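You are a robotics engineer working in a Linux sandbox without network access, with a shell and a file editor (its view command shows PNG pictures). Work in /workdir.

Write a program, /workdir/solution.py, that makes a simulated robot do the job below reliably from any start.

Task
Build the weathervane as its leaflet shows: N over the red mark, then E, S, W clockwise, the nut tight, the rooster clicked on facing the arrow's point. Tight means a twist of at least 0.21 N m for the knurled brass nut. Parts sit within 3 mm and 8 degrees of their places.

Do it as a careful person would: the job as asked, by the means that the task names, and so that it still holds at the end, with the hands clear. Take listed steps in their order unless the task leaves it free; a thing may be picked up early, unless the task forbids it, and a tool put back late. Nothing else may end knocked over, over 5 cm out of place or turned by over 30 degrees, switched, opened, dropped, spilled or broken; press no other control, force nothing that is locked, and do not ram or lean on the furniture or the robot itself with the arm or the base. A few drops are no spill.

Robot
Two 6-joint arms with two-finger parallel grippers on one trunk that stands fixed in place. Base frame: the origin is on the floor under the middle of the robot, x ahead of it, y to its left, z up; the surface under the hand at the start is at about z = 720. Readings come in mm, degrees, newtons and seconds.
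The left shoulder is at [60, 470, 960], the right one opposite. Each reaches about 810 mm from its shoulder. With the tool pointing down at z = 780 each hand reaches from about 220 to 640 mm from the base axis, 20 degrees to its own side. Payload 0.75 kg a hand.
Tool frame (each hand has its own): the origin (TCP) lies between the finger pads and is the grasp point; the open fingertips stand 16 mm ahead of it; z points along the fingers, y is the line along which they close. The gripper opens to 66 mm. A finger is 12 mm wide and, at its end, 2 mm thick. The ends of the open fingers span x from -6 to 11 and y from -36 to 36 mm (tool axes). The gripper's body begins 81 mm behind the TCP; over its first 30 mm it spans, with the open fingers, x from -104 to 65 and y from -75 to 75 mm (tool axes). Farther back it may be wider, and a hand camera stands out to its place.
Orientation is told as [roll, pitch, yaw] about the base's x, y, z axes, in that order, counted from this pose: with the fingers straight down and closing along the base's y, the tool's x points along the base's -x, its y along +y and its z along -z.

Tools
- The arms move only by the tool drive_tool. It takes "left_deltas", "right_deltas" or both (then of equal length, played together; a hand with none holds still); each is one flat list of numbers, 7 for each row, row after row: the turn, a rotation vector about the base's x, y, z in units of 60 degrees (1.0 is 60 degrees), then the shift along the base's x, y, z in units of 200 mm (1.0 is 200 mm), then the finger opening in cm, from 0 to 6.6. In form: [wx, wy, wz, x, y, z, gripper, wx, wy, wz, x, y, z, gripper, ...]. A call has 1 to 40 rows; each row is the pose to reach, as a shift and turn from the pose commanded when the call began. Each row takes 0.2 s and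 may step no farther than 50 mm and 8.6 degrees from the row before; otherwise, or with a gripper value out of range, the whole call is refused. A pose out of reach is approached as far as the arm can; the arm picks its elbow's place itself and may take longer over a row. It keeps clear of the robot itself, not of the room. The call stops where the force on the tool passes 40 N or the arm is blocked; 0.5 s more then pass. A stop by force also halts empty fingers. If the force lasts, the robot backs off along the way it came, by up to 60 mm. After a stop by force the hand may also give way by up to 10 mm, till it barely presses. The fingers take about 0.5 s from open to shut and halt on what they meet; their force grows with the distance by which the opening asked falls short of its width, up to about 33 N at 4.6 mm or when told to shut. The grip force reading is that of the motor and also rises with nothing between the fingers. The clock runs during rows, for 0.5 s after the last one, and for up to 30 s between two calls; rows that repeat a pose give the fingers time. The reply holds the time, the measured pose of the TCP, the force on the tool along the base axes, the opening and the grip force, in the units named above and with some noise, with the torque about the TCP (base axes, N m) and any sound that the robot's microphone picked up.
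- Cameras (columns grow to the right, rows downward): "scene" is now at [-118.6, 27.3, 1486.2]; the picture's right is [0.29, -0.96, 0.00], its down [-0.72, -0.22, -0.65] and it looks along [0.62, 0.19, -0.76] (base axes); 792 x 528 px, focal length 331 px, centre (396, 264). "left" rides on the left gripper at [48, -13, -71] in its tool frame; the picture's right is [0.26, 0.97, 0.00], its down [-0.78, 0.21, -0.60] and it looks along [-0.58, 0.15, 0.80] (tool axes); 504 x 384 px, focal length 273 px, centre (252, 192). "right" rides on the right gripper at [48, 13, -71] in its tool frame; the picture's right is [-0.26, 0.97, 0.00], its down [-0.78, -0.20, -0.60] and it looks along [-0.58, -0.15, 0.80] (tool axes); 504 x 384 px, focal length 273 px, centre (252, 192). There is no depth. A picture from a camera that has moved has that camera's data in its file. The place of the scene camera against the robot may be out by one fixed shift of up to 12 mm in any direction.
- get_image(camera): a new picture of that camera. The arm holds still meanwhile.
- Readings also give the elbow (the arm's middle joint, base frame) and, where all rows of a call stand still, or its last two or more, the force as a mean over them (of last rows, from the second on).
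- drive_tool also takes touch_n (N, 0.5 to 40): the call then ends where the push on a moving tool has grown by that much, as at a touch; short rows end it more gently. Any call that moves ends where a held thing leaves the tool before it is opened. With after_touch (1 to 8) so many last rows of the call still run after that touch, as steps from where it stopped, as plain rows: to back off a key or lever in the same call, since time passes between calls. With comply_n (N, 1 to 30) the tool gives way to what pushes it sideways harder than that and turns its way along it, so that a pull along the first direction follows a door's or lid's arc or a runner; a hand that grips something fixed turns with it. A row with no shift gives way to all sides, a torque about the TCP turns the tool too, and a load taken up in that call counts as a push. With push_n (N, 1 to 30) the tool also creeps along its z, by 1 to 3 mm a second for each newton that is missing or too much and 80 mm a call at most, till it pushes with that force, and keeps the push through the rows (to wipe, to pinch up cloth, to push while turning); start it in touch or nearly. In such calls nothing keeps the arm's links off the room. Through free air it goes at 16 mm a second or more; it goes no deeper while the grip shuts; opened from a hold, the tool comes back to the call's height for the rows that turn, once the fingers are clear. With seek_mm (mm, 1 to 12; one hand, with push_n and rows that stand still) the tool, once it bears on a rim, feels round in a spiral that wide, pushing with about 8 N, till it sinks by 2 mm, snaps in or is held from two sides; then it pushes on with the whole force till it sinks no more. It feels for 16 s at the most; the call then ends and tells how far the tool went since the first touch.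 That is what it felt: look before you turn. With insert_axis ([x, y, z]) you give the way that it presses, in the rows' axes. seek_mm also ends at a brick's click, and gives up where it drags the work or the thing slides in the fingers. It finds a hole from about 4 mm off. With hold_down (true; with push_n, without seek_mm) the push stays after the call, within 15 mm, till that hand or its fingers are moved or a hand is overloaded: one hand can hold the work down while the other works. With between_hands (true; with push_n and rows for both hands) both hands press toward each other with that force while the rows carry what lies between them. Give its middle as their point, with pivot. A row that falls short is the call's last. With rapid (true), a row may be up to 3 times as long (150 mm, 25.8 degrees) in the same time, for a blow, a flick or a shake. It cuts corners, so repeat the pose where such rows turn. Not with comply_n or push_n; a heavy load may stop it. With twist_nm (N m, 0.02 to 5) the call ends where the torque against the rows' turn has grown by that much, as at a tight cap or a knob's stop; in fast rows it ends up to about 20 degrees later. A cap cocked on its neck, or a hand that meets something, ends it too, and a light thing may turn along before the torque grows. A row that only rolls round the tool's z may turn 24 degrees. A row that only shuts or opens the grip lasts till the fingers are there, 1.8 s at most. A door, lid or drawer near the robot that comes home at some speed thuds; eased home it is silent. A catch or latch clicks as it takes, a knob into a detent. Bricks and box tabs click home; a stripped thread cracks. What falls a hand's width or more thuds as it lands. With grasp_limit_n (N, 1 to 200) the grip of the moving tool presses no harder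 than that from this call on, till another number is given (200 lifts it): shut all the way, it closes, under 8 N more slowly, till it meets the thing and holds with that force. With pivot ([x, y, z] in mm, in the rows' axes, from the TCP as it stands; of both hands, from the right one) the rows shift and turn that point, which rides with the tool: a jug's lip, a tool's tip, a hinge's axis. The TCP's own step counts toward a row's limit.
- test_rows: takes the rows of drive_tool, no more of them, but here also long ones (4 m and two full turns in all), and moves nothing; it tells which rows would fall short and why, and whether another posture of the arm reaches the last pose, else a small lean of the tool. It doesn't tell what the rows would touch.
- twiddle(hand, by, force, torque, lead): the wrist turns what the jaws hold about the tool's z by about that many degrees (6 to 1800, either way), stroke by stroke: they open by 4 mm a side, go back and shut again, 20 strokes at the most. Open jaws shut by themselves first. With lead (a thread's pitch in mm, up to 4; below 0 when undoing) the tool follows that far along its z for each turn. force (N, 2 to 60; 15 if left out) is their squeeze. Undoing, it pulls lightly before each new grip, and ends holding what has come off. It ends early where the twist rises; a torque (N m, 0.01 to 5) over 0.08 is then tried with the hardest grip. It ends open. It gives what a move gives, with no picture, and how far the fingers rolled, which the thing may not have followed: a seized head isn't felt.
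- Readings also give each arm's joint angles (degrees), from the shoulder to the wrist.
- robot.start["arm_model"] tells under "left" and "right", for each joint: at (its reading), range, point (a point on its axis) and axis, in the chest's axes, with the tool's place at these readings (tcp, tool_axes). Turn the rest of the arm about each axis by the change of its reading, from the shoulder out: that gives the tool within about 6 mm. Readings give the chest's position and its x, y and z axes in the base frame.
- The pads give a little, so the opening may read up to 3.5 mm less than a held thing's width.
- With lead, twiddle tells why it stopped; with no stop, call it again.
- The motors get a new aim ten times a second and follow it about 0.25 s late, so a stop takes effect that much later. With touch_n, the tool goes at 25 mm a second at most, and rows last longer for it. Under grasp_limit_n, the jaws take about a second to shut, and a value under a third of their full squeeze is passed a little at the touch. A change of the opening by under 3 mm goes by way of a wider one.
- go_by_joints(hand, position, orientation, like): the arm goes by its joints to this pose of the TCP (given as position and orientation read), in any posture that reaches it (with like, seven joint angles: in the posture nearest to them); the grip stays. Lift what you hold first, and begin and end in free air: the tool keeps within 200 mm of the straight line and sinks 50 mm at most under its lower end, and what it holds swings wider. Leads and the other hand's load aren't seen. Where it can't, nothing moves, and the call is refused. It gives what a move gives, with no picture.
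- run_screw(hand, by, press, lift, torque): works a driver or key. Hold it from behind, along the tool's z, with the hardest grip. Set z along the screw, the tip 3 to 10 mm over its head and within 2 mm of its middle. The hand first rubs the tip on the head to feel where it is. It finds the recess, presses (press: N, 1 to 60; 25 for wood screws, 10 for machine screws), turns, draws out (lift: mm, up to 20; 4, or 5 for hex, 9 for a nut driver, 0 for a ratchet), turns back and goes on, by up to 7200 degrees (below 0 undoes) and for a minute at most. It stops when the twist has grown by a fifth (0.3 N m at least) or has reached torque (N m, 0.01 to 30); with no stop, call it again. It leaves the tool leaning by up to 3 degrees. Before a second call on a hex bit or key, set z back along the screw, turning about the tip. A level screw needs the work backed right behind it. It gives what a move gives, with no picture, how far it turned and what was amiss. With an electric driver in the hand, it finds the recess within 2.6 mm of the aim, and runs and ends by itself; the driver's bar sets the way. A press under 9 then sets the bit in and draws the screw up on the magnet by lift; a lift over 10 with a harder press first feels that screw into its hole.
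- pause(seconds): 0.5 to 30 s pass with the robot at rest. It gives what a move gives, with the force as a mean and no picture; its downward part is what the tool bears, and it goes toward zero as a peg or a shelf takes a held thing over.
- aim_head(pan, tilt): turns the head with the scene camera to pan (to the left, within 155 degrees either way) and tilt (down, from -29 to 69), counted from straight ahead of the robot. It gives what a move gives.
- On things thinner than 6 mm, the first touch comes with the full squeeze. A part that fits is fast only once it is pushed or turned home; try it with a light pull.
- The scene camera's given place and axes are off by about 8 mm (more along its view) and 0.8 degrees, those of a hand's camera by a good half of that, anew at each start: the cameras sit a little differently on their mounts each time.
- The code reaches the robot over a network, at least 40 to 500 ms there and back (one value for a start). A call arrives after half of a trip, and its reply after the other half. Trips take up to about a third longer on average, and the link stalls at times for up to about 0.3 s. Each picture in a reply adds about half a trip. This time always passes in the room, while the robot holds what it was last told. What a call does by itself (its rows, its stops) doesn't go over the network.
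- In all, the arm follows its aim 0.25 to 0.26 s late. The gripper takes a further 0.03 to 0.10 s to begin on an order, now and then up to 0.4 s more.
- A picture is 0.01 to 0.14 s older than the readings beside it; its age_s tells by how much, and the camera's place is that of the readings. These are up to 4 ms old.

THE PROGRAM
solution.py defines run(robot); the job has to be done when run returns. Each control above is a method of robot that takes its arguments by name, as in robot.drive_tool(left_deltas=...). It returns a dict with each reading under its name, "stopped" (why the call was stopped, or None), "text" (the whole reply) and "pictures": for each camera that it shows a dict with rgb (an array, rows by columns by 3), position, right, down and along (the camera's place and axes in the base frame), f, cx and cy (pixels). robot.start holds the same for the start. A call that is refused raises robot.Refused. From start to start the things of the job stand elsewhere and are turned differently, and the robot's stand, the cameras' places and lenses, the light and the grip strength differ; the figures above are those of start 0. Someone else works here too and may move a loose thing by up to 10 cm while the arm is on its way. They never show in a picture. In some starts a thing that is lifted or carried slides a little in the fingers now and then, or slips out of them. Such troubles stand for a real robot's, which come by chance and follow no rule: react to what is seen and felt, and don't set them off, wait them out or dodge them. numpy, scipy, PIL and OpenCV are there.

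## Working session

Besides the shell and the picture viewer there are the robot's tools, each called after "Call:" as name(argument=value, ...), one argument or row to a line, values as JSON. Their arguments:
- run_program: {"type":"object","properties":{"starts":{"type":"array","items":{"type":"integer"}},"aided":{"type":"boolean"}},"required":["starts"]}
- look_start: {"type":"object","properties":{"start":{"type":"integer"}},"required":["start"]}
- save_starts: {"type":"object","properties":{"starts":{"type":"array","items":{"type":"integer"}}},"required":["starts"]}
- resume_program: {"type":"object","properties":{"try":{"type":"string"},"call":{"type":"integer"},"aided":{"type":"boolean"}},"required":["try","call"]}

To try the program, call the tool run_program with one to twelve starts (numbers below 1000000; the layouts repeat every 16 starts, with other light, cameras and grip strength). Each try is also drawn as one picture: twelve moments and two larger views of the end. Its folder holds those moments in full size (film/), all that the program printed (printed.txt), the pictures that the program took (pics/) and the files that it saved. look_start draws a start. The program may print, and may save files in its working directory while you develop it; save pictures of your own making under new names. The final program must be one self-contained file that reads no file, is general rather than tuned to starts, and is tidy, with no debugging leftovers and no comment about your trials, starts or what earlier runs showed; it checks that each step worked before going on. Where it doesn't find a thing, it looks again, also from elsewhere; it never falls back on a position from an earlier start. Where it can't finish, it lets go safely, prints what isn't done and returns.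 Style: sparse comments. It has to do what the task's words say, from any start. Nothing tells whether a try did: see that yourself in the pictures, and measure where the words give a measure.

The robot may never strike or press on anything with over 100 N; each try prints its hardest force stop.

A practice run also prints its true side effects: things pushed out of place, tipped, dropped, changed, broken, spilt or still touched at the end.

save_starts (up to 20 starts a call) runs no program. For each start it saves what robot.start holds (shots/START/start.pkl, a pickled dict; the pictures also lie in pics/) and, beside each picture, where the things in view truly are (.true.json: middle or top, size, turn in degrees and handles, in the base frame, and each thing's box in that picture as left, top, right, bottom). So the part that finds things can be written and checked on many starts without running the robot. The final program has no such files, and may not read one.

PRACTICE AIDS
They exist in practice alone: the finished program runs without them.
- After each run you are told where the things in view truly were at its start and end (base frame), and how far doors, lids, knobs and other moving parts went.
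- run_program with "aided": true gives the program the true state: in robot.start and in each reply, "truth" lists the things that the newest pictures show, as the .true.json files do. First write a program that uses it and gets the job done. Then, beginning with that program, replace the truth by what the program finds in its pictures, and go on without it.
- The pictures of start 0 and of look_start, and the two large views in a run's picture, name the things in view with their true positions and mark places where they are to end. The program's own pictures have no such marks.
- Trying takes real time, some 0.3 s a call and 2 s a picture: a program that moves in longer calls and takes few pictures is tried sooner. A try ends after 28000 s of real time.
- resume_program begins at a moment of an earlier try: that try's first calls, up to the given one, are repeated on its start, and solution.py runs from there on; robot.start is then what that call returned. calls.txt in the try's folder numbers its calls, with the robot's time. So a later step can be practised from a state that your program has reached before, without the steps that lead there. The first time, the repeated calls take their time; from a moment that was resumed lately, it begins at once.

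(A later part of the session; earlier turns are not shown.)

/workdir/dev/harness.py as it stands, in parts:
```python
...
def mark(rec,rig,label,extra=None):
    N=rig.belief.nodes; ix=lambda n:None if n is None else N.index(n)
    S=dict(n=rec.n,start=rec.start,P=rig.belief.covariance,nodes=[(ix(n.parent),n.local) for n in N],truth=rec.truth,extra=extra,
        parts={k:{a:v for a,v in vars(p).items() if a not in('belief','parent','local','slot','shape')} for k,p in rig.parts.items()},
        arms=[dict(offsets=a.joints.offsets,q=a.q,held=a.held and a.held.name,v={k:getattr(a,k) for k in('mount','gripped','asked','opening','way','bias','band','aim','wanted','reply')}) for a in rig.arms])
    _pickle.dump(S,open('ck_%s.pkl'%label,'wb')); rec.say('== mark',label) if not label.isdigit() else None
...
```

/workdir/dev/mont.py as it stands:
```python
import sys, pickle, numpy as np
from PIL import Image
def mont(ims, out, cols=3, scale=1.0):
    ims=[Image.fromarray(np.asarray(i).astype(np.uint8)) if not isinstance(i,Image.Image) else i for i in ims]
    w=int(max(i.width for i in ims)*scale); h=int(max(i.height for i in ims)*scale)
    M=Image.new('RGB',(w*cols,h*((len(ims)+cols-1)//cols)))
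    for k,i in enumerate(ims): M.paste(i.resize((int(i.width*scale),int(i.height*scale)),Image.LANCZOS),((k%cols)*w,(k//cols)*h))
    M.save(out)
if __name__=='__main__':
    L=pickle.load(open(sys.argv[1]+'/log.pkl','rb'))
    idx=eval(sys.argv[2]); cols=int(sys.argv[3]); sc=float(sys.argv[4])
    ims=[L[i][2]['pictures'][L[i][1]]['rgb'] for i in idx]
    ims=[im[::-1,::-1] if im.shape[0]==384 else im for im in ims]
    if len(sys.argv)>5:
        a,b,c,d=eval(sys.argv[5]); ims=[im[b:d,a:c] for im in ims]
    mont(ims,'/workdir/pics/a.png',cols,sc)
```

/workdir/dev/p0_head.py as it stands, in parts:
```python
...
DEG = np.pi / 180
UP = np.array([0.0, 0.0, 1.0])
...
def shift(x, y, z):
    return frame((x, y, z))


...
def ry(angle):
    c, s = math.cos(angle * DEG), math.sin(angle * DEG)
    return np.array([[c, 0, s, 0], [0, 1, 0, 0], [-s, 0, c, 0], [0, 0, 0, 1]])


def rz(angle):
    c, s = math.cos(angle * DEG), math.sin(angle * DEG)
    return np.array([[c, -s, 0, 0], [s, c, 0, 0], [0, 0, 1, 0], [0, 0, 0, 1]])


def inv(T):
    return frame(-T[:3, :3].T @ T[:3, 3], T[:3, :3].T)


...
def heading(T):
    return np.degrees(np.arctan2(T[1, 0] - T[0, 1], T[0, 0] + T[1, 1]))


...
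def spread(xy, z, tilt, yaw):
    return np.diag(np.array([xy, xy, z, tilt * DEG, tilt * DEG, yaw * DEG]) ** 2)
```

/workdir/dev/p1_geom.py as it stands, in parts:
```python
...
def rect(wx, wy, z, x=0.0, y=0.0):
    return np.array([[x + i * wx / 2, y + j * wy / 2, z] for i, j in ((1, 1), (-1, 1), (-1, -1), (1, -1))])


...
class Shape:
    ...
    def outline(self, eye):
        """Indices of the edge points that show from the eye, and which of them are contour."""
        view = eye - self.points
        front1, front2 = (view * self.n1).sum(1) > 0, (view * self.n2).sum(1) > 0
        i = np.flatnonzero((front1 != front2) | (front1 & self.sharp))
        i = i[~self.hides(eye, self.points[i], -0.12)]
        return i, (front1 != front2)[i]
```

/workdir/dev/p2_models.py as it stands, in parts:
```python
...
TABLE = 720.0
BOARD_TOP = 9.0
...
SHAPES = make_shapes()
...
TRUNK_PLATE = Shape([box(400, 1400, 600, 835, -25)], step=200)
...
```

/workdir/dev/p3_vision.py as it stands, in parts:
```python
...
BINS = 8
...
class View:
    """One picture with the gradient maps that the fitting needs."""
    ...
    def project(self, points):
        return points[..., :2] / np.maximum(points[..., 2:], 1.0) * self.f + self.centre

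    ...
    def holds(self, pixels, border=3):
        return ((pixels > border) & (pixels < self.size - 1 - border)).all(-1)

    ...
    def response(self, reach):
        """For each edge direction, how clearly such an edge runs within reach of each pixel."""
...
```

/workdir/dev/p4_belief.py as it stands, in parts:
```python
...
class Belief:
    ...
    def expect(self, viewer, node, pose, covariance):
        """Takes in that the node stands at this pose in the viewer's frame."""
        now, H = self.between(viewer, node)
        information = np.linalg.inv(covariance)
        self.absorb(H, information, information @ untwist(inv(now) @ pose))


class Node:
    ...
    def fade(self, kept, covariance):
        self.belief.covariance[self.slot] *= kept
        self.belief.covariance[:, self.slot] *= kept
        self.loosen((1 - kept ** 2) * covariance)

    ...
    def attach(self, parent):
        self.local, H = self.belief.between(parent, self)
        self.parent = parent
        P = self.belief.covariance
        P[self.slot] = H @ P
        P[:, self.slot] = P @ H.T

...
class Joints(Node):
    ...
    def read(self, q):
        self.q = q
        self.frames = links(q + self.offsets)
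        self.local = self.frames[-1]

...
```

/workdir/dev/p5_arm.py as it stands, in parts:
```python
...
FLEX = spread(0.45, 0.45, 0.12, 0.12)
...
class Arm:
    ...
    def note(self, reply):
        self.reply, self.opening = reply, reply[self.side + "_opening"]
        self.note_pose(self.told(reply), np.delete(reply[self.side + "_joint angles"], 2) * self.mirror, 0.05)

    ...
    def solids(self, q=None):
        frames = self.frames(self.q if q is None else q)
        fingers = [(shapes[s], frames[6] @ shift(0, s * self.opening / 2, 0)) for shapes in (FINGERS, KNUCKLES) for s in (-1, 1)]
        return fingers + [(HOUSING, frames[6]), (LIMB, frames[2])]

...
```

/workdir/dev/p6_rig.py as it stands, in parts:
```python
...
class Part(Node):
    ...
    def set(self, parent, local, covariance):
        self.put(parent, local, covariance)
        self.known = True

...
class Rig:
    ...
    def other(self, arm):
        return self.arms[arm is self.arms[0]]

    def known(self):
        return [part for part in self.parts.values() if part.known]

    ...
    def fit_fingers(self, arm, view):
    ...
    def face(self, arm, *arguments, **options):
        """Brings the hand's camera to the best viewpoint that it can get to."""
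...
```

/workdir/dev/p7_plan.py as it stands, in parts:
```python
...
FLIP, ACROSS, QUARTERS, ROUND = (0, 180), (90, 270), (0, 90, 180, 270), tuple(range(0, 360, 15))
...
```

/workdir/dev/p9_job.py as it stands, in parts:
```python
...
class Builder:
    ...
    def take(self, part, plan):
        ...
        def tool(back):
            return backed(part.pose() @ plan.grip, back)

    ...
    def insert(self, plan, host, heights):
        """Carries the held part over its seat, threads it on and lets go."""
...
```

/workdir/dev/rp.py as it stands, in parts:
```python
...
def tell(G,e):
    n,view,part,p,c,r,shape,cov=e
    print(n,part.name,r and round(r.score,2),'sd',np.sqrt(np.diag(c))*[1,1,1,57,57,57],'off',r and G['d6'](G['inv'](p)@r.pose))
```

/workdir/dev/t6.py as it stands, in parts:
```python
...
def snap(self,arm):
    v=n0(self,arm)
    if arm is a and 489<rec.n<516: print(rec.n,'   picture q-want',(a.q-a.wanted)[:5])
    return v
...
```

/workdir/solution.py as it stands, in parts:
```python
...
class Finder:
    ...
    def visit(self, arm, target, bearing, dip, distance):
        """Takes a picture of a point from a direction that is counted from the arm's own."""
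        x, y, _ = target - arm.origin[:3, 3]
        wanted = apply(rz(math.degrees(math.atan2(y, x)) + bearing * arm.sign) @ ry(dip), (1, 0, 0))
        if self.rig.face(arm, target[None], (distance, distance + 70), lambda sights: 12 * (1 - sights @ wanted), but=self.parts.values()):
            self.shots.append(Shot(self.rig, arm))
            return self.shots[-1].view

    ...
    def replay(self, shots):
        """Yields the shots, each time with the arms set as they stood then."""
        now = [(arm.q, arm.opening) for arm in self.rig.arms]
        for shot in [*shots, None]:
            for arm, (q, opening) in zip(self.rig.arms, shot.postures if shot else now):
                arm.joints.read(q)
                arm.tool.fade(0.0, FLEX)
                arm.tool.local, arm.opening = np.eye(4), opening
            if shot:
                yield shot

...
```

```bash
cd /workdir
cat > dev/sv.py <<'E'
"""survey logs offline: G,rig,finder,truth,scene_picture = load(start)"""
import glob,pickle,os,sys,cv2,numpy as np,time
sys.path.insert(0,'/workdir/dev')
from mont import mont
G={'__name__':'x'}
exec(compile(''.join(open(f).read() for f in sorted(glob.glob('/workdir/dev/p[0-9]_*.py'))+['/workdir/dev/harness.py','/workdir/dev/m.py']),'sol','exec'),G)
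def dec(r):
    r=dict(r)
    if r.get('pictures'): r['pictures']={k:{**p,'rgb':cv2.imdecode(p['rgb'],1) if p['rgb'].ndim<3 else p['rgb']} for k,p in r['pictures'].items()}
    return r
class Bot:
    Refused=Exception
    def get_image(s,camera): return s.next
def load(st,run=None):
    d=sorted(glob.glob('/workdir/runs/%s_start%d'%(run or '01[78]',st)))[-1]; L=pickle.load(open(d+'/log.pkl','rb')); n=pickle.load(open(d+'/ck_toured.pkl','rb'))['n']
    bot=Bot(); bot.start=L[0][2]; bot.truth={}; rig=G['Rig'](bot); f=G['Finder'](rig); scene=None
    for name,kw,r in L[:n+1]:
        for t in r.get('truth') or []:
            if t['name'] in G['NAMES']: bot.truth[G['NAMES'][t['name']]]=t
        if name=='get_image':
            bot.next=dec(r)
            if kw['camera']=='scene': scene=bot.next
            else: f.shots.append(G['Shot'](rig,rig.arms[kw['camera']=='right']))
        else:
            for a in rig.arms: a.note(r)
    bot.next=scene
    return rig,f,{k:G['true_pose'](bot,k) for k in bot.truth},scene
E
cat > /tmp/v.py <<'E'
import sys; sys.path.insert(0,'/workdir/dev')
from sv import *
from PIL import Image
ims=[]
for st in range(16):
    rig,f,T,sc=load(st); p=sc['pictures']['scene']; v=G['View'](p); inv=G['inv']
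    c=v.project(G['apply'](inv(v.told),T['board'][:3,3]))
    print(st,G['ps'](T['board']),'base',G['ps'](inv(T['board'])@T['base']),c.round(),round(p['f']),rig.robot.start.get('head pan, tilt'),len(f.shots))
    x,y=c.astype(int); ims.append(Image.fromarray(p['rgb']).crop((x-150,y-110,x+150,y+100)))
mont(ims,'/workdir/pics/a.png',4,1.1)
E
python3 /tmp/v.py
```

```text
0 (420.0 10.0 720.0 y-90.0 l0.0) base (0.0 70.0 9.0 y0.0 l0.0) [459. 305.] 331 [17.1, 49.2] 12
1 (418.0 11.0 720.0 y-90.0 l0.0) base (0.0 70.0 9.0 y0.0 l0.0) [388. 309.] 331 [-1.0, 47.6] 12
2 (401.0 116.0 720.0 y-45.0 l0.0) base (0.7 70.0 9.0 y0.0 l0.0) [439. 310.] 310 [22.7, 47.8] 12
3 (422.0 57.0 720.0 y-88.0 l0.0) base (-1.6 68.1 9.0 y0.0 l0.0) [424. 310.] 400 [11.1, 48.5] 12
4 (420.0 110.0 720.0 y-90.0 l0.0) base (4.0 58.0 9.0 y75.0 l0.0) [332. 300.] 346 [-5.5, 49.6] 12
5 (416.0 16.0 720.0 y-89.0 l0.0) base (1.2 70.0 9.0 y0.0 l0.0) [451. 250.] 319 [16.3, 57.7] 12
6 (418.0 130.0 720.0 y-88.0 l0.0) base (-0.6 70.1 9.0 y0.0 l0.0) [353. 297.] 300 [-0.1, 48.9] 12
7 (420.0 10.0 720.0 y-90.0 l0.0) base (0.0 70.0 9.0 y0.0 l0.0) [430. 330.] 324 [9.7, 44.5] 12
8 (411.0 10.0 720.0 y-89.0 l0.0) base (-0.8 70.0 9.0 y0.0 l0.0) [377. 233.] 298 [-4.5, 60.2] 12
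9 (470.0 160.0 720.0 y-90.0 l0.0) base (0.0 70.0 9.0 y0.0 l0.0) [357. 314.] 356 [4.7, 44.6] 12
10 (431.0 92.0 720.0 y-45.0 l0.0) base (-9.9 35.4 9.0 y87.0 l0.0) [454. 220.] 320 [23.2, 61.6] 6
11 (412.0 -5.0 720.0 y-90.0 l0.0) base (0.0 70.0 9.0 y0.0 l0.0) [471. 250.] 369 [17.0, 58.1] 12
12 (396.0 127.0 720.0 y-45.0 l0.0) base (-0.7 70.0 9.0 y0.0 l0.0) [343. 267.] 360 [-0.6, 55.2] 6
13 (431.0 92.0 720.0 y-45.0 l0.0) base (0.7 70.0 9.0 y0.0 l0.0) [396. 247.] 318 [8.3, 56.3] 6
14 (431.0 92.0 720.0 y-45.0 l0.0) base (9.2 -2.1 9.0 y-86.0 l0.0) [382. 240.] 332 [4.7, 57.4] 6
15 (396.0 127.0 720.0 y-45.0 l0.0) base (-0.7 70.0 9.0 y0.0 l0.0) [462. 282.] 369 [27.3, 53.4] 12
```

View /workdir/pics/a.png

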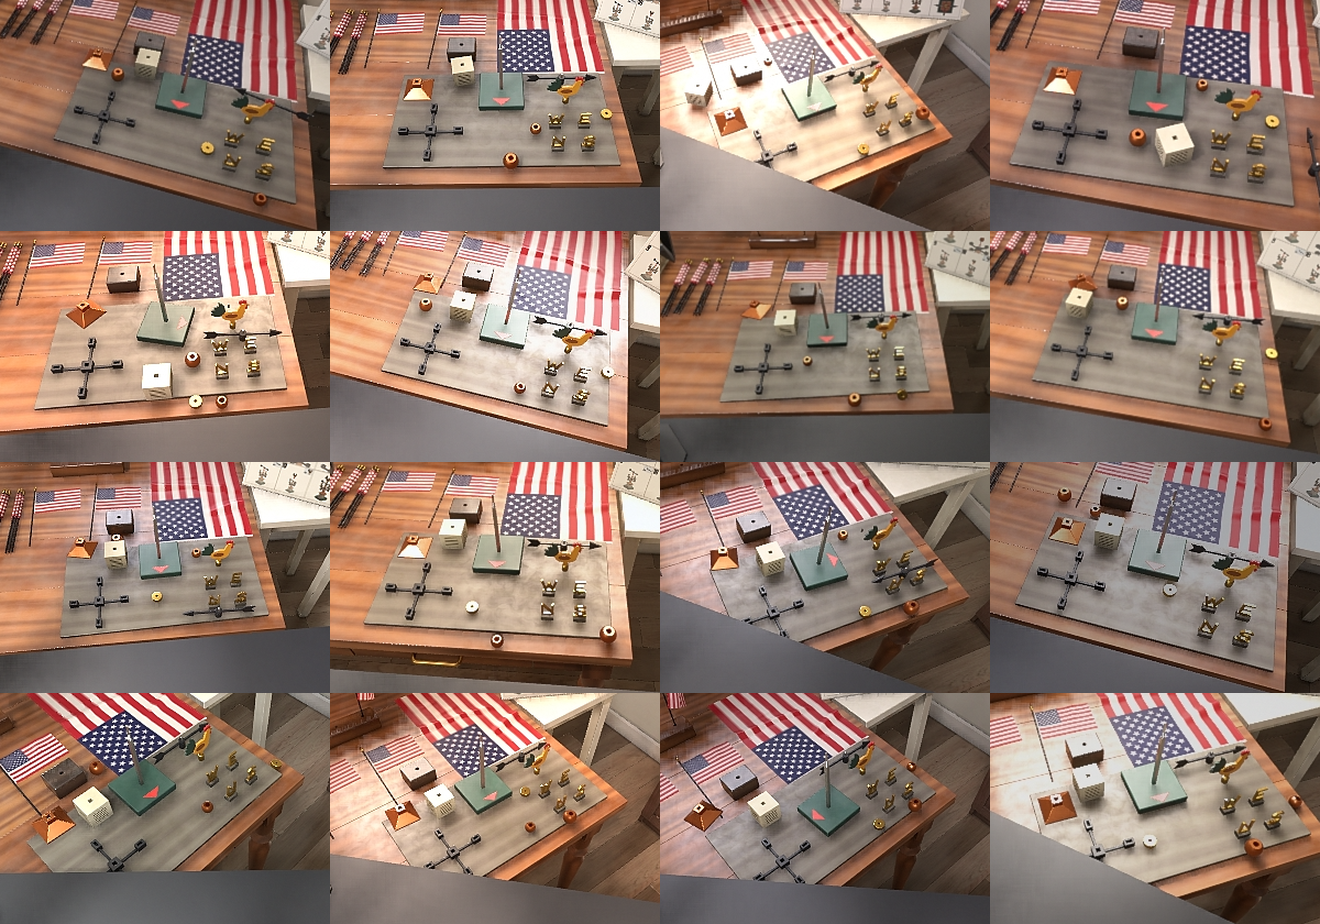

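```bash
cd /workdir && cp dev/p8_find.py dev/old_p8.txt && cat > dev/p8_find.py <<'E'


# ---------------------------------------------------------------- finding the parts

SURE = 0.42
TOUR = (((0, 70), 0, 55, 300), ((0, 70), 40, 40, 240), ((-180, 100), 0, 70, 290), ((-150, -90), -40, 80, 270),
        ((0, 70), -50, 65, 230), ((140, 30), 0, 50, 330))
DIRECTIONS = np.array([apply(rz(137.508 * k) @ ry(math.degrees(math.acos(1 - (k + 0.5) / 150))), UP) for k in range(300)], np.float32)


@cache
def sketches(name):
    """For each direction of sight, evenly spread points and tangents of the edges that show."""
    shape, rows = SHAPES[name], []
    for direction in DIRECTIONS:
        i, contour = shape.outline(shape.middle + (250 + 2 * shape.radius) * direction)
        length = np.cumsum(np.linalg.norm(np.cross(shape.along[i], direction), axis=1) * np.where(contour, 1, 0.6))
        i = i[np.searchsorted(length, (np.arange(120) + 0.5) / 120 * length[-1])]
        rows.append([shape.points[i], shape.along[i]])
    return np.array(rows, np.float32)


def rate(name, poses, shots, reach, every=1):
    """How well the part's edges agree with all the shots, for many poses at once."""
    sketch, total, seen = sketches(name)[:, :, ::every], np.zeros(len(poses)), np.full(len(poses), 0.3)
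    for shot in shots:
        view, local = shot.view, (inv(shot.camera) @ poses).astype(np.float32)
        middles = local[:, :3, :3] @ SHAPES[name].middle.astype(np.float32) + local[:, :3, 3]
        k = np.flatnonzero((middles[:, 2] > 60) & view.holds(view.project(middles), -20))
        turns = local[k, :3, :3]
        lines = sketch[((middles[k, None] @ turns)[:, 0] @ DIRECTIONS.T).argmin(1)]
        (x, y, z), (dx, dy, dz) = (turns[:, None] @ lines.swapaxes(2, 3)).transpose(1, 2, 0, 3)
        depth = np.maximum(z + local[k, 2, 3:], 1)
        x, y = (x + local[k, 0, 3:]) / depth, (y + local[k, 1, 3:]) / depth
        bins = (np.arctan2(dx - x * dz, y * dz - dy) * (BINS / np.pi) + (BINS + 0.5)).astype(np.int32) % BINS
        u, v = (np.clip(c * view.f + float(middle + 0.5), 0, size - 1).astype(np.int32)
                for c, middle, size in zip((x, y), view.centre, view.size.tolist()))
        pixels = v * view.size[0] + u
        free, weight = shot.free.take(pixels), np.minimum(shot.range / middles[k, 2], 1.2) ** 2
        total[k] += weight * (view.response(reach).take(bins * shot.free.size + pixels) * free).mean(1) / 120
        seen[k] += weight * free.mean(1)
    return total / seen


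def leaders(poses, values, count, distance, angle):
    """The indices of the best poses that differ from each other."""
    values, picks = values.copy(), []
    for _ in range(count):
        picks.append(values.argmax())
        best = poses[picks[-1]]
        near = np.linalg.norm(poses[:, :3, 3] - best[:3, 3], axis=1) < distance
        values[near & ((poses[:, :3, :3] * best[:3, :3]).sum((1, 2)) >= 1 + 2 * math.cos(angle * DEG) - 1e-6)] = -9
    return picks


def climb(name, poses, shots, stages, tilts=False):
    """Moves each pose about at random to where it agrees best; stages are (reach, mm)."""
    rng, shape = np.random.default_rng(0), SHAPES[name]
    for reach, size in stages:
        turn = size / shape.radius * 1.3
        steps = rng.normal(size=(90, 6)) * (size, size, size * tilts, turn * tilts, turn * tilts, turn) * np.linspace(0, 1.3, 90)[:, None]
        cloud = np.repeat(poses[:, None], len(steps), 1)
        cloud[..., :3, :3] = Rotation.from_rotvec(steps[:, 3:]).as_matrix() @ cloud[..., :3, :3]
        cloud[..., :3, 3] += steps[:, :3] + (poses[:, None, :3, :3] - cloud[..., :3, :3]) @ shape.middle
        values = rate(name, cloud.reshape(-1, 4, 4), shots, reach).reshape(len(poses), -1)
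        poses = cloud[np.arange(len(poses)), values.argmax(1)]
    return poses, values.max(1)


def sweep(name, spots, attitudes, shots, reach, count=24):
    """The best few of all the poses that have one of the attitudes on one of the spots."""
    found = []
    for attitude in attitudes:
        poses = np.repeat(attitude[None], len(spots), 0)
        poses[:, :3, 3] += spots
        values = rate(name, poses, shots, reach, 3)
        found += [(poses[k], values[k]) for k in leaders(poses, values, max(4, count // len(attitudes)), 14, 180)]
    poses, values = map(np.array, zip(*found))
    return poses[leaders(poses, values, count, 14, 20)]


def grid(xs, ys, step, z):
    return np.array([(x, y, z) for x in np.arange(*xs, step) for y in np.arange(*ys, step)], float)


def tint(shots, points):
    """The shares of red, green and blue at points of the room, as the shots show them."""
    colours = [np.ones((1, 3))]
    for shot in shots:
        pixels = shot.view.project(apply(inv(shot.camera), points))
        u, v = pixels[shot.view.holds(pixels)].round().astype(int).T
        colours.append(shot.view.rgb[v, u] + 1.0)
    colours = np.concatenate(colours[1:] if sum(map(len, colours)) > 1 else colours)
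    return np.median(colours / colours.sum(1, keepdims=True), 0)


class Shot:
    """A picture (of a hand, or else of the head) with the arms' postures at the time."""

    def __init__(self, rig, arm=None):
        self.arm, self.range = arm, 280.0 if arm else 1000.0
        self.view = rig.snap(arm) if arm else View(rig.robot.get_image(camera="scene")["pictures"]["scene"])
        self.postures = [(other.q, other.opening) for other in rig.arms]
        self.settle(rig)

    def settle(self, rig):
        """Notes where the camera was by all that is known now, and which pixels show nothing known."""
        self.camera = self.arm.camera.pose() if self.arm else self.view.told
        self.free = np.zeros(self.view.size[::-1], np.uint8)
        self.free[3:-3, 3:-3] = 1
        self.hide(TRUNK_PLATE.solids, np.eye(4))
        for shape, pose in (solid for arm in rig.arms for solid in arm.solids()):
            self.hide(shape.solids, pose)
        for part in rig.known():
            self.hide(part.shape.solids[part.name == "board":], part.pose())

    def hide(self, solids, pose):
        for solid in solids:
            corners = apply(inv(self.camera) @ pose, solid.reshape(-1, 3))
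            ahead, behind = corners[corners[:, 2] > 10], corners[corners[:, 2] <= 10]
            cuts = [a + (b - a) * (a[2] - 10) / (a[2] - b[2]) for a in ahead for b in behind]
            if len(ahead):
                hull = cv2.convexHull(self.view.project(np.array([*ahead, *cuts])).round().astype(np.int32))
                cv2.fillConvexPoly(self.free, hull, 0)
                cv2.polylines(self.free, [hull], True, 0, 4)


class Finder:
    def __init__(self, rig):
        self.rig, self.parts, self.shots = rig, rig.parts, []
        self.board, self.base = rig.parts["board"], rig.parts["base"]

    def stand_on_board(self, part):
        local = inv(self.board.pose()) @ part.pose()
        self.rig.belief.expect(self.board, part, shift(*local[:2, 3], BOARD_TOP) @ rz(heading(local)), spread(50, 0.2, 0.1, 50))

    def visit(self, arm, target, bearing, dip, distance):
        """Takes a picture of a point from a direction that is counted from the arm's own."""
        x, y, _ = target - arm.origin[:3, 3]
        wanted = apply(rz(math.degrees(math.atan2(y, x)) + bearing * arm.sign) @ ry(dip), (1, 0, 0))
        if self.rig.face(arm, target[None], (distance, distance + 70), lambda sights: 12 * (1 - sights @ wanted), but=self.parts.values()):
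            self.shots.append(Shot(self.rig, arm))

    def replay(self, shots):
        """Yields the shots, each time with the arms set as they stood then."""
        now = [(arm.q, arm.opening) for arm in self.rig.arms]
        for shot in [*shots, None]:
            for arm, (q, opening) in zip(self.rig.arms, shot.postures if shot else now):
                arm.joints.read(q)
                arm.tool.fade(0.0, FLEX)
                arm.tool.local, arm.opening = np.eye(4), opening
            if shot:
                yield shot

    def mark_turn(self, base, shots):
        """The base's pose, turned by quarters so that its red mark lies where the shots show red."""
        poses = [base @ rz(turn) for turn in QUARTERS]
        red = [tint(shots, apply(pose, rect(8, 3, 20, 0, -39))) @ (1, -1, 0) for pose in poses]
        return poses[np.argmax(red)], np.diff(np.sort(red))[-1]

    def find_board(self):
        """Finds the base and the board under it in the head's picture."""
        shots, stages = [Shot(self.rig)], ((2, 5), (2, 3), (1, 2), (1, 1.5))
        poses = sweep("base", grid((200, 750), (-400, 450), 8, TABLE + BOARD_TOP), [rz(yaw) for yaw in range(0, 90, 9)], shots, 2)
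        poses, values = climb("base", poses, shots, stages)
        poses, red = zip(*(self.mark_turn(pose, shots) for pose in poses))
        values += 2 * np.clip(red, 0, 0.1)
        base = poses[values.argmax()]
        shots[0].hide(self.base.shape.solids, base)
        spots = grid((-160, 160), (-260, 260), 9, TABLE) + (*base[:2, 3], 0)
        boards, fits = climb("board", sweep("board", spots, [rz(yaw) for yaw in range(-170, -9, 2)], shots, 2), shots, stages)
        self.dbg = np.sort(values)[::-1][:6], np.max(red), np.sort(fits)[::-1][:8]
        self.board.set(None, boards[fits.argmax()], spread(12, 0.3, 0.2, 2))
        self.base.set(self.board, inv(self.board.pose()) @ base, spread(4, 0.2, 0.1, 3))
        self.base.attach(None)

    def calibrate(self):
        """Learns the errors of arms and cameras from the fingers, the base and the board, surest fits first."""
        rig, left = self.rig, list(self.shots)
        for shot in self.replay(left):
            rig.fit_fingers(shot.arm, shot.view)
        for least in (0.68, 0.6, 0.52, 0.45):
            for shot in self.replay(left):
                fit = rig.fit(shot.arm.camera, shot.view, self.base, least)
                if fit and fit.score > least:
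                    rig.fit(shot.arm.camera, shot.view, self.board)
                    left.remove(shot)
        for shot in self.replay(left):
            rig.fit(shot.arm.camera, shot.view, self.board, 0.5)
E
cat > dev/d1.py <<'E'
from sv import *
inv,apply,ps=G['inv'],G['apply'],G['ps']; np.set_printoptions(precision=2)
for st in map(int,sys.argv[1:]):
    rig,f,T,sc=load(st); t=time.time(); f.find_board()
    print(st,'%.0fs'%(time.time()-t),'board',G['d6'](inv(T['board'])@f.board.pose())[[0,1,5]].round(1),'base',G['d6'](inv(T['base'])@f.base.pose())[[0,1,5]].round(1),*f.dbg,flush=True)
E
cd dev; (python3 d1.py 0 1 2 3 4 5 6 7 > /tmp/o1 2>&1 & python3 d1.py 8 9 10 11 12 13 14 15 > /tmp/o2 2>&1; wait); cat /tmp/o1 /tmp/o2
```

```text
0 5s board [ 64.7 -34.9   0.4] base [21.5 10.4  0.1] [0.52 0.45 0.43 0.41 0.33 0.3 ] 0.36697626870983774 [0.32 0.32 0.3  0.29 0.28 0.28 0.28 0.26]
1 3s board [17.3 13.2 -0.3] base [11.3 16.1 -0.9] [0.59 0.51 0.46 0.46 0.45 0.44] 0.3839897504498041 [0.4  0.36 0.34 0.31 0.31 0.26 0.24 0.23]
2 4s board [ 144.2 -441.8  -89.2] base [ -16.7 -303.6   91. ] [0.43 0.43 0.42 0.42 0.41 0.38] 0.24800433177926284 [0.38 0.37 0.32 0.31 0.29 0.29 0.27 0.24]
3 3s board [-1.7 -8.6 -0.1] base [-2.9 -9.4  0.1] [0.58 0.35 0.34 0.29 0.27 0.27] 0.30652170702720843 [0.36 0.33 0.31 0.27 0.27 0.26 0.23 0.17]
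4 4s board [ 1.1 16.   0.4] base [16.2  6.7 -0.4] [0.5  0.49 0.49 0.48 0.48 0.43] 0.2981446066363962 [0.35 0.34 0.34 0.33 0.29 0.26 0.26 0.24]
5 4s board [ 53.7 -37.1  -1.4] base [   2.9    7.8 -179.2] [0.55 0.54 0.53 0.5  0.43 0.35] 0.3671488427158609 [0.36 0.34 0.33 0.33 0.32 0.31 0.26 0.25]
6 4s board [ 58.2 -38.7  -1. ] base [ 4.1 -2.6  1.2] [0.55 0.5  0.44 0.44 0.44 0.43] 0.31632438100763915 [0.34 0.33 0.31 0.29 0.28 0.26 0.26 0.24]
7 4s board [ 29.  -35.4  -0.4] base [-10.9  10.4  -0.1] [0.52 0.5  0.46 0.46 0.45 0.41] 0.1942042340151236 [0.33 0.31 0.31 0.31 0.27 0.23 0.22 0.22]
8 5s board [-10.3   1.1   1.3] base [-13.5  -0.1   5.1] [0.59 0.5  0.48 0.47 0.45 0.42] 0.4056438465142901 [0.38 0.34 0.34 0.33 0.33 0.33 0.29 0.26]
9 4s board [2.5 6.1 0.5] base [-4.6 13.3 -0.8] [0.63 0.63 0.62 0.6  0.57 0.54] 0.2721673278182485 [0.39 0.34 0.33 0.32 0.31 0.3  0.24 0.22]
10 4s board [ 44.6 -32.6   0. ] base [12.6 -5.5  0. ] [0.62 0.62 0.6  0.44 0.44 0.4 ] 0.19917185922636227 [0.3  0.29 0.27 0.26 0.25 0.24 0.24 0.22]
11 3s board [  9.5 -35.5  -0.1] base [ -12.2   -0.9 -178.2] [0.5  0.48 0.45 0.44 0.43 0.43] 0.19254037487999653 [0.36 0.35 0.33 0.33 0.3  0.25 0.23 0.22]
12 4s board [ 8.2 21.9  0.1] base [ 9.4 21.6  0. ] [0.55 0.44 0.4  0.29 0.25 0.25] 0.5156248131740679 [0.34 0.29 0.27 0.27 0.25 0.23 0.22 0.21]
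13 4s board [11.4  7.1 -0.6] base [11.3  9.6 -0.8] [0.61 0.61 0.6  0.59 0.39 0.39] 0.2818402634674598 [0.29 0.26 0.23 0.22 0.22 0.22 0.22 0.22]
14 3s board [-1.1  4.  -0.6] base [-2.  -0.7 -0.7] [0.61 0.6  0.48 0.42 0.34 0.33] 0.34005577690224986 [0.27 0.26 0.25 0.23 0.23 0.22 0.22 0.21]
15 3s board [24.  -7.3 -0. ] base [16.4 -4.7 -0.9] [0.54 0.53 0.42 0.39 0.37 0.35] 0.22546656303792906 [0.32 0.28 0.27 0.24 0.24 0.22 0.2  0.2 ]
```

```bash
cd /workdir/dev && python3 - <<'E'
s=open('p8_find.py').read()
a=s.index('def tint('); b=s.index('class Shot')
s=s[:a]+'''def redness(shot, poses, points):
    """How much redder than green the shot is at the points of each pose; NaN where it can't tell."""
    local = inv(shot.camera) @ poses
    pixels = shot.view.project(points @ local[:, :3, :3].swapaxes(1, 2) + local[:, None, :3, 3])
    u, v = np.moveaxis(np.clip(pixels.round(), 0, shot.view.size - 1).astype(int), -1, 0)
    red, green, _ = np.moveaxis(shot.view.rgb[v, u] + 10.0, -1, 0)
    return np.where(shot.free[v, u], (red - green) / (red + green), np.nan)


def paint(name, poses, shots):
    """How well the colours agree: a grey board on a reddish table, a green base with a red mark."""
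    if name not in PAINT:
        return 0
    redder, greener, most = PAINT[name]
    steps = [np.nan_to_num(redness(shot, poses, redder) - redness(shot, poses, greener)) for shot in shots]
    return 0.4 * np.clip(np.array(steps) / most, -1, 1).mean((0, 2))


'''+s[b:]
s=s.replace("    return total / seen\n","    return total / seen + paint(name, poses, shots)\n")
s=s.replace("\n\n\n@cache\ndef sketches",'''
RIM = np.concatenate([np.linspace(a, b, 8)[1:-1] for a, b in zip(rect(2, 2, 0), np.roll(rect(2, 2, 0), 1, 0))])
PAINT = {"board": (RIM * (279, 149, 0), RIM * (261, 131, 0) + (0, 0, BOARD_TOP), 0.08),
         "base": (np.tile(rect(14, 5, 20, 0, -39), (6, 1)), RIM * (46, 24, 0) + (0, 15, 20), 0.2)}


@cache
def sketches''')
a=s.index('    def mark_turn('); b=s.index('    def calibrate')
s=s[:a]+'''    def find_board(self):
        """Finds the board and the base on it in the head's picture."""
        shots, stages = [Shot(self.rig)], ((2, 5), (2, 3), (1, 2), (1, 1.5))
        spots = grid((250, 620), (-250, 350), 10, TABLE)
        boards, fits = climb("board", sweep("board", spots, [rz(yaw) for yaw in range(-165, -14, 3)], shots, 2), shots, stages)
        board = boards[fits.argmax()]
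        spots = apply(board, grid((-240, 241), (-110, 121), 6, BOARD_TOP))
        bases, values = climb("base", sweep("base", spots, [rz(yaw) for yaw in range(0, 360, 8)], shots, 2), shots, stages)
        self.dbg = np.sort(values)[::-1][:8], np.sort(fits)[::-1][:8]
        self.board.set(None, board, spread(12, 0.3, 0.2, 2))
        self.base.set(self.board, inv(board) @ bases[values.argmax()], spread(4, 0.2, 0.1, 3))
        self.base.attach(None)

'''+s[b:]
open('p8_find.py','w').write(s)
E
(python3 d1.py 0 1 2 3 4 5 6 7 > /tmp/o1 2>&1 & python3 d1.py 8 9 10 11 12 13 14 15 > /tmp/o2 2>&1; wait); cat /tmp/o1 /tmp/o2
```

```text
0 11s board [24.1 12.4  0.9] base [21.4 11.6 -1.7] [0.77 0.75 0.61 0.6  0.59 0.56 0.53 0.52] [0.61 0.61 0.61 0.43 0.42 0.42 0.41 0.36]
1 8s board [14.8 11.6  0.5] base [13.2 15.7 -1.9] [0.81 0.65 0.61 0.56 0.53 0.53 0.52 0.52] [0.67 0.65 0.64 0.61 0.52 0.48 0.45 0.42]
2 9s board [-14.2 -28.6   1. ] base [ 205.3 -147.8   89.3] [0.57 0.57 0.52 0.52 0.49 0.49 0.48 0.48] [0.41 0.4  0.4  0.4  0.39 0.38 0.38 0.37]
3 10s board [-0.9 -9.2 -0.1] base [-3.3 -8.7  0.9] [0.78 0.64 0.58 0.56 0.53 0.52 0.51 0.5 ] [0.72 0.72 0.72 0.47 0.46 0.45 0.45 0.38]
4 12s board [-4.3 13.8  0.1] base [  62.4 -125.7    6.1] [0.58 0.58 0.56 0.55 0.55 0.54 0.54 0.53] [0.58 0.58 0.53 0.49 0.42 0.36 0.35 0.33]
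5 12s board [ 6.8  4.5 -0.3] base [   3.1    5.6 -177.7] [0.57 0.52 0.51 0.5  0.5  0.5  0.49 0.49] [0.55 0.54 0.47 0.44 0.41 0.37 0.36 0.34]
6 10s board [6.3 2.1 0.4] base [ 5.5 -2.3 -0.3] [0.75 0.65 0.6  0.57 0.56 0.54 0.54 0.53] [0.59 0.59 0.59 0.57 0.55 0.46 0.39 0.39]
7 10s board [-10.5  13.4  -1. ] base [-11.1  11.6  -0.5] [0.74 0.74 0.66 0.6  0.6  0.54 0.53 0.53] [0.58 0.58 0.58 0.56 0.54 0.49 0.43 0.42]
8 11s board [-10.8   3.3   1.9] base [-14.    0.6   3.3] [0.81 0.73 0.67 0.6  0.58 0.57 0.57 0.56] [0.72 0.72 0.71 0.7  0.66 0.63 0.51 0.43]
9 8s board [40.3  5.9 -0.4] base [-4.4 12.4  2.3] [0.72 0.6  0.59 0.53 0.53 0.52 0.52 0.51] [0.52 0.49 0.46 0.45 0.43 0.42 0.39 0.39]
10 9s board [12.5 12.5  0.8] base [12.1 -5.6 -0.8] [0.82 0.82 0.75 0.65 0.63 0.62 0.52 0.52] [0.5  0.49 0.44 0.41 0.41 0.41 0.39 0.37]
11 10s board [-11.9  -2.2   0.2] base [ -12.9   -0.5 -178.2] [0.55 0.51 0.49 0.49 0.49 0.48 0.48 0.48] [0.64 0.64 0.63 0.63 0.56 0.39 0.36 0.32]
12 10s board [ 7.8 22.3  0.1] base [ 8.7 20.9 -0. ] [0.76 0.76 0.65 0.6  0.54 0.54 0.52 0.51] [0.58 0.57 0.56 0.54 0.52 0.51 0.51 0.47]
13 12s board [15.8 10.9 -2.8] base [10.9  9.8 -1.1] [0.83 0.81 0.67 0.55 0.55 0.54 0.51 0.5 ] [0.5  0.5  0.41 0.4  0.38 0.37 0.36 0.36]
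14 10s board [-1.   2.8  0.3] base [-1.5 -1.  -0.7] [0.84 0.84 0.68 0.66 0.61 0.53 0.51 0.49] [0.5  0.47 0.46 0.42 0.41 0.39 0.38 0.38]
15 11s board [24.2 -6.9 -0.1] base [16.4 -4.3 -1.3] [0.62 0.54 0.53 0.51 0.5  0.5  0.5  0.49] [0.45 0.45 0.45 0.43 0.43 0.4  0.38 0.35]
```

```bash
cd /workdir/dev && cat > /tmp/v.py <<'E'
import sys; sys.path.insert(0,'/workdir/dev')
from sv import *
from PIL import Image
ims=[]
for st in (2,4,5,11,15,9):
    rig,f,T,sc=load(st); p=sc['pictures']['scene']; v=G['View'](p); inv=G['inv']
    c=v.project(G['apply'](inv(v.told),T['board'][:3,3]))
    x,y=c.astype(int); im=p['rgb'][y-90:y+80,x-130:x+130]; f=im+10.; r=(f[...,0]-f[...,1])/(f[...,0]+f[...,1]); b=(f[...,0]-f[...,2])/(f[...,0]+f[...,2])
    ims+= [Image.fromarray(im),Image.fromarray(np.clip(128+r*900,0,255).astype(np.uint8)).convert('RGB')]
mont(ims,'/workdir/pics/a.png',4,1.4)
E
python3 /tmp/v.py
```

```text
(no output)
```

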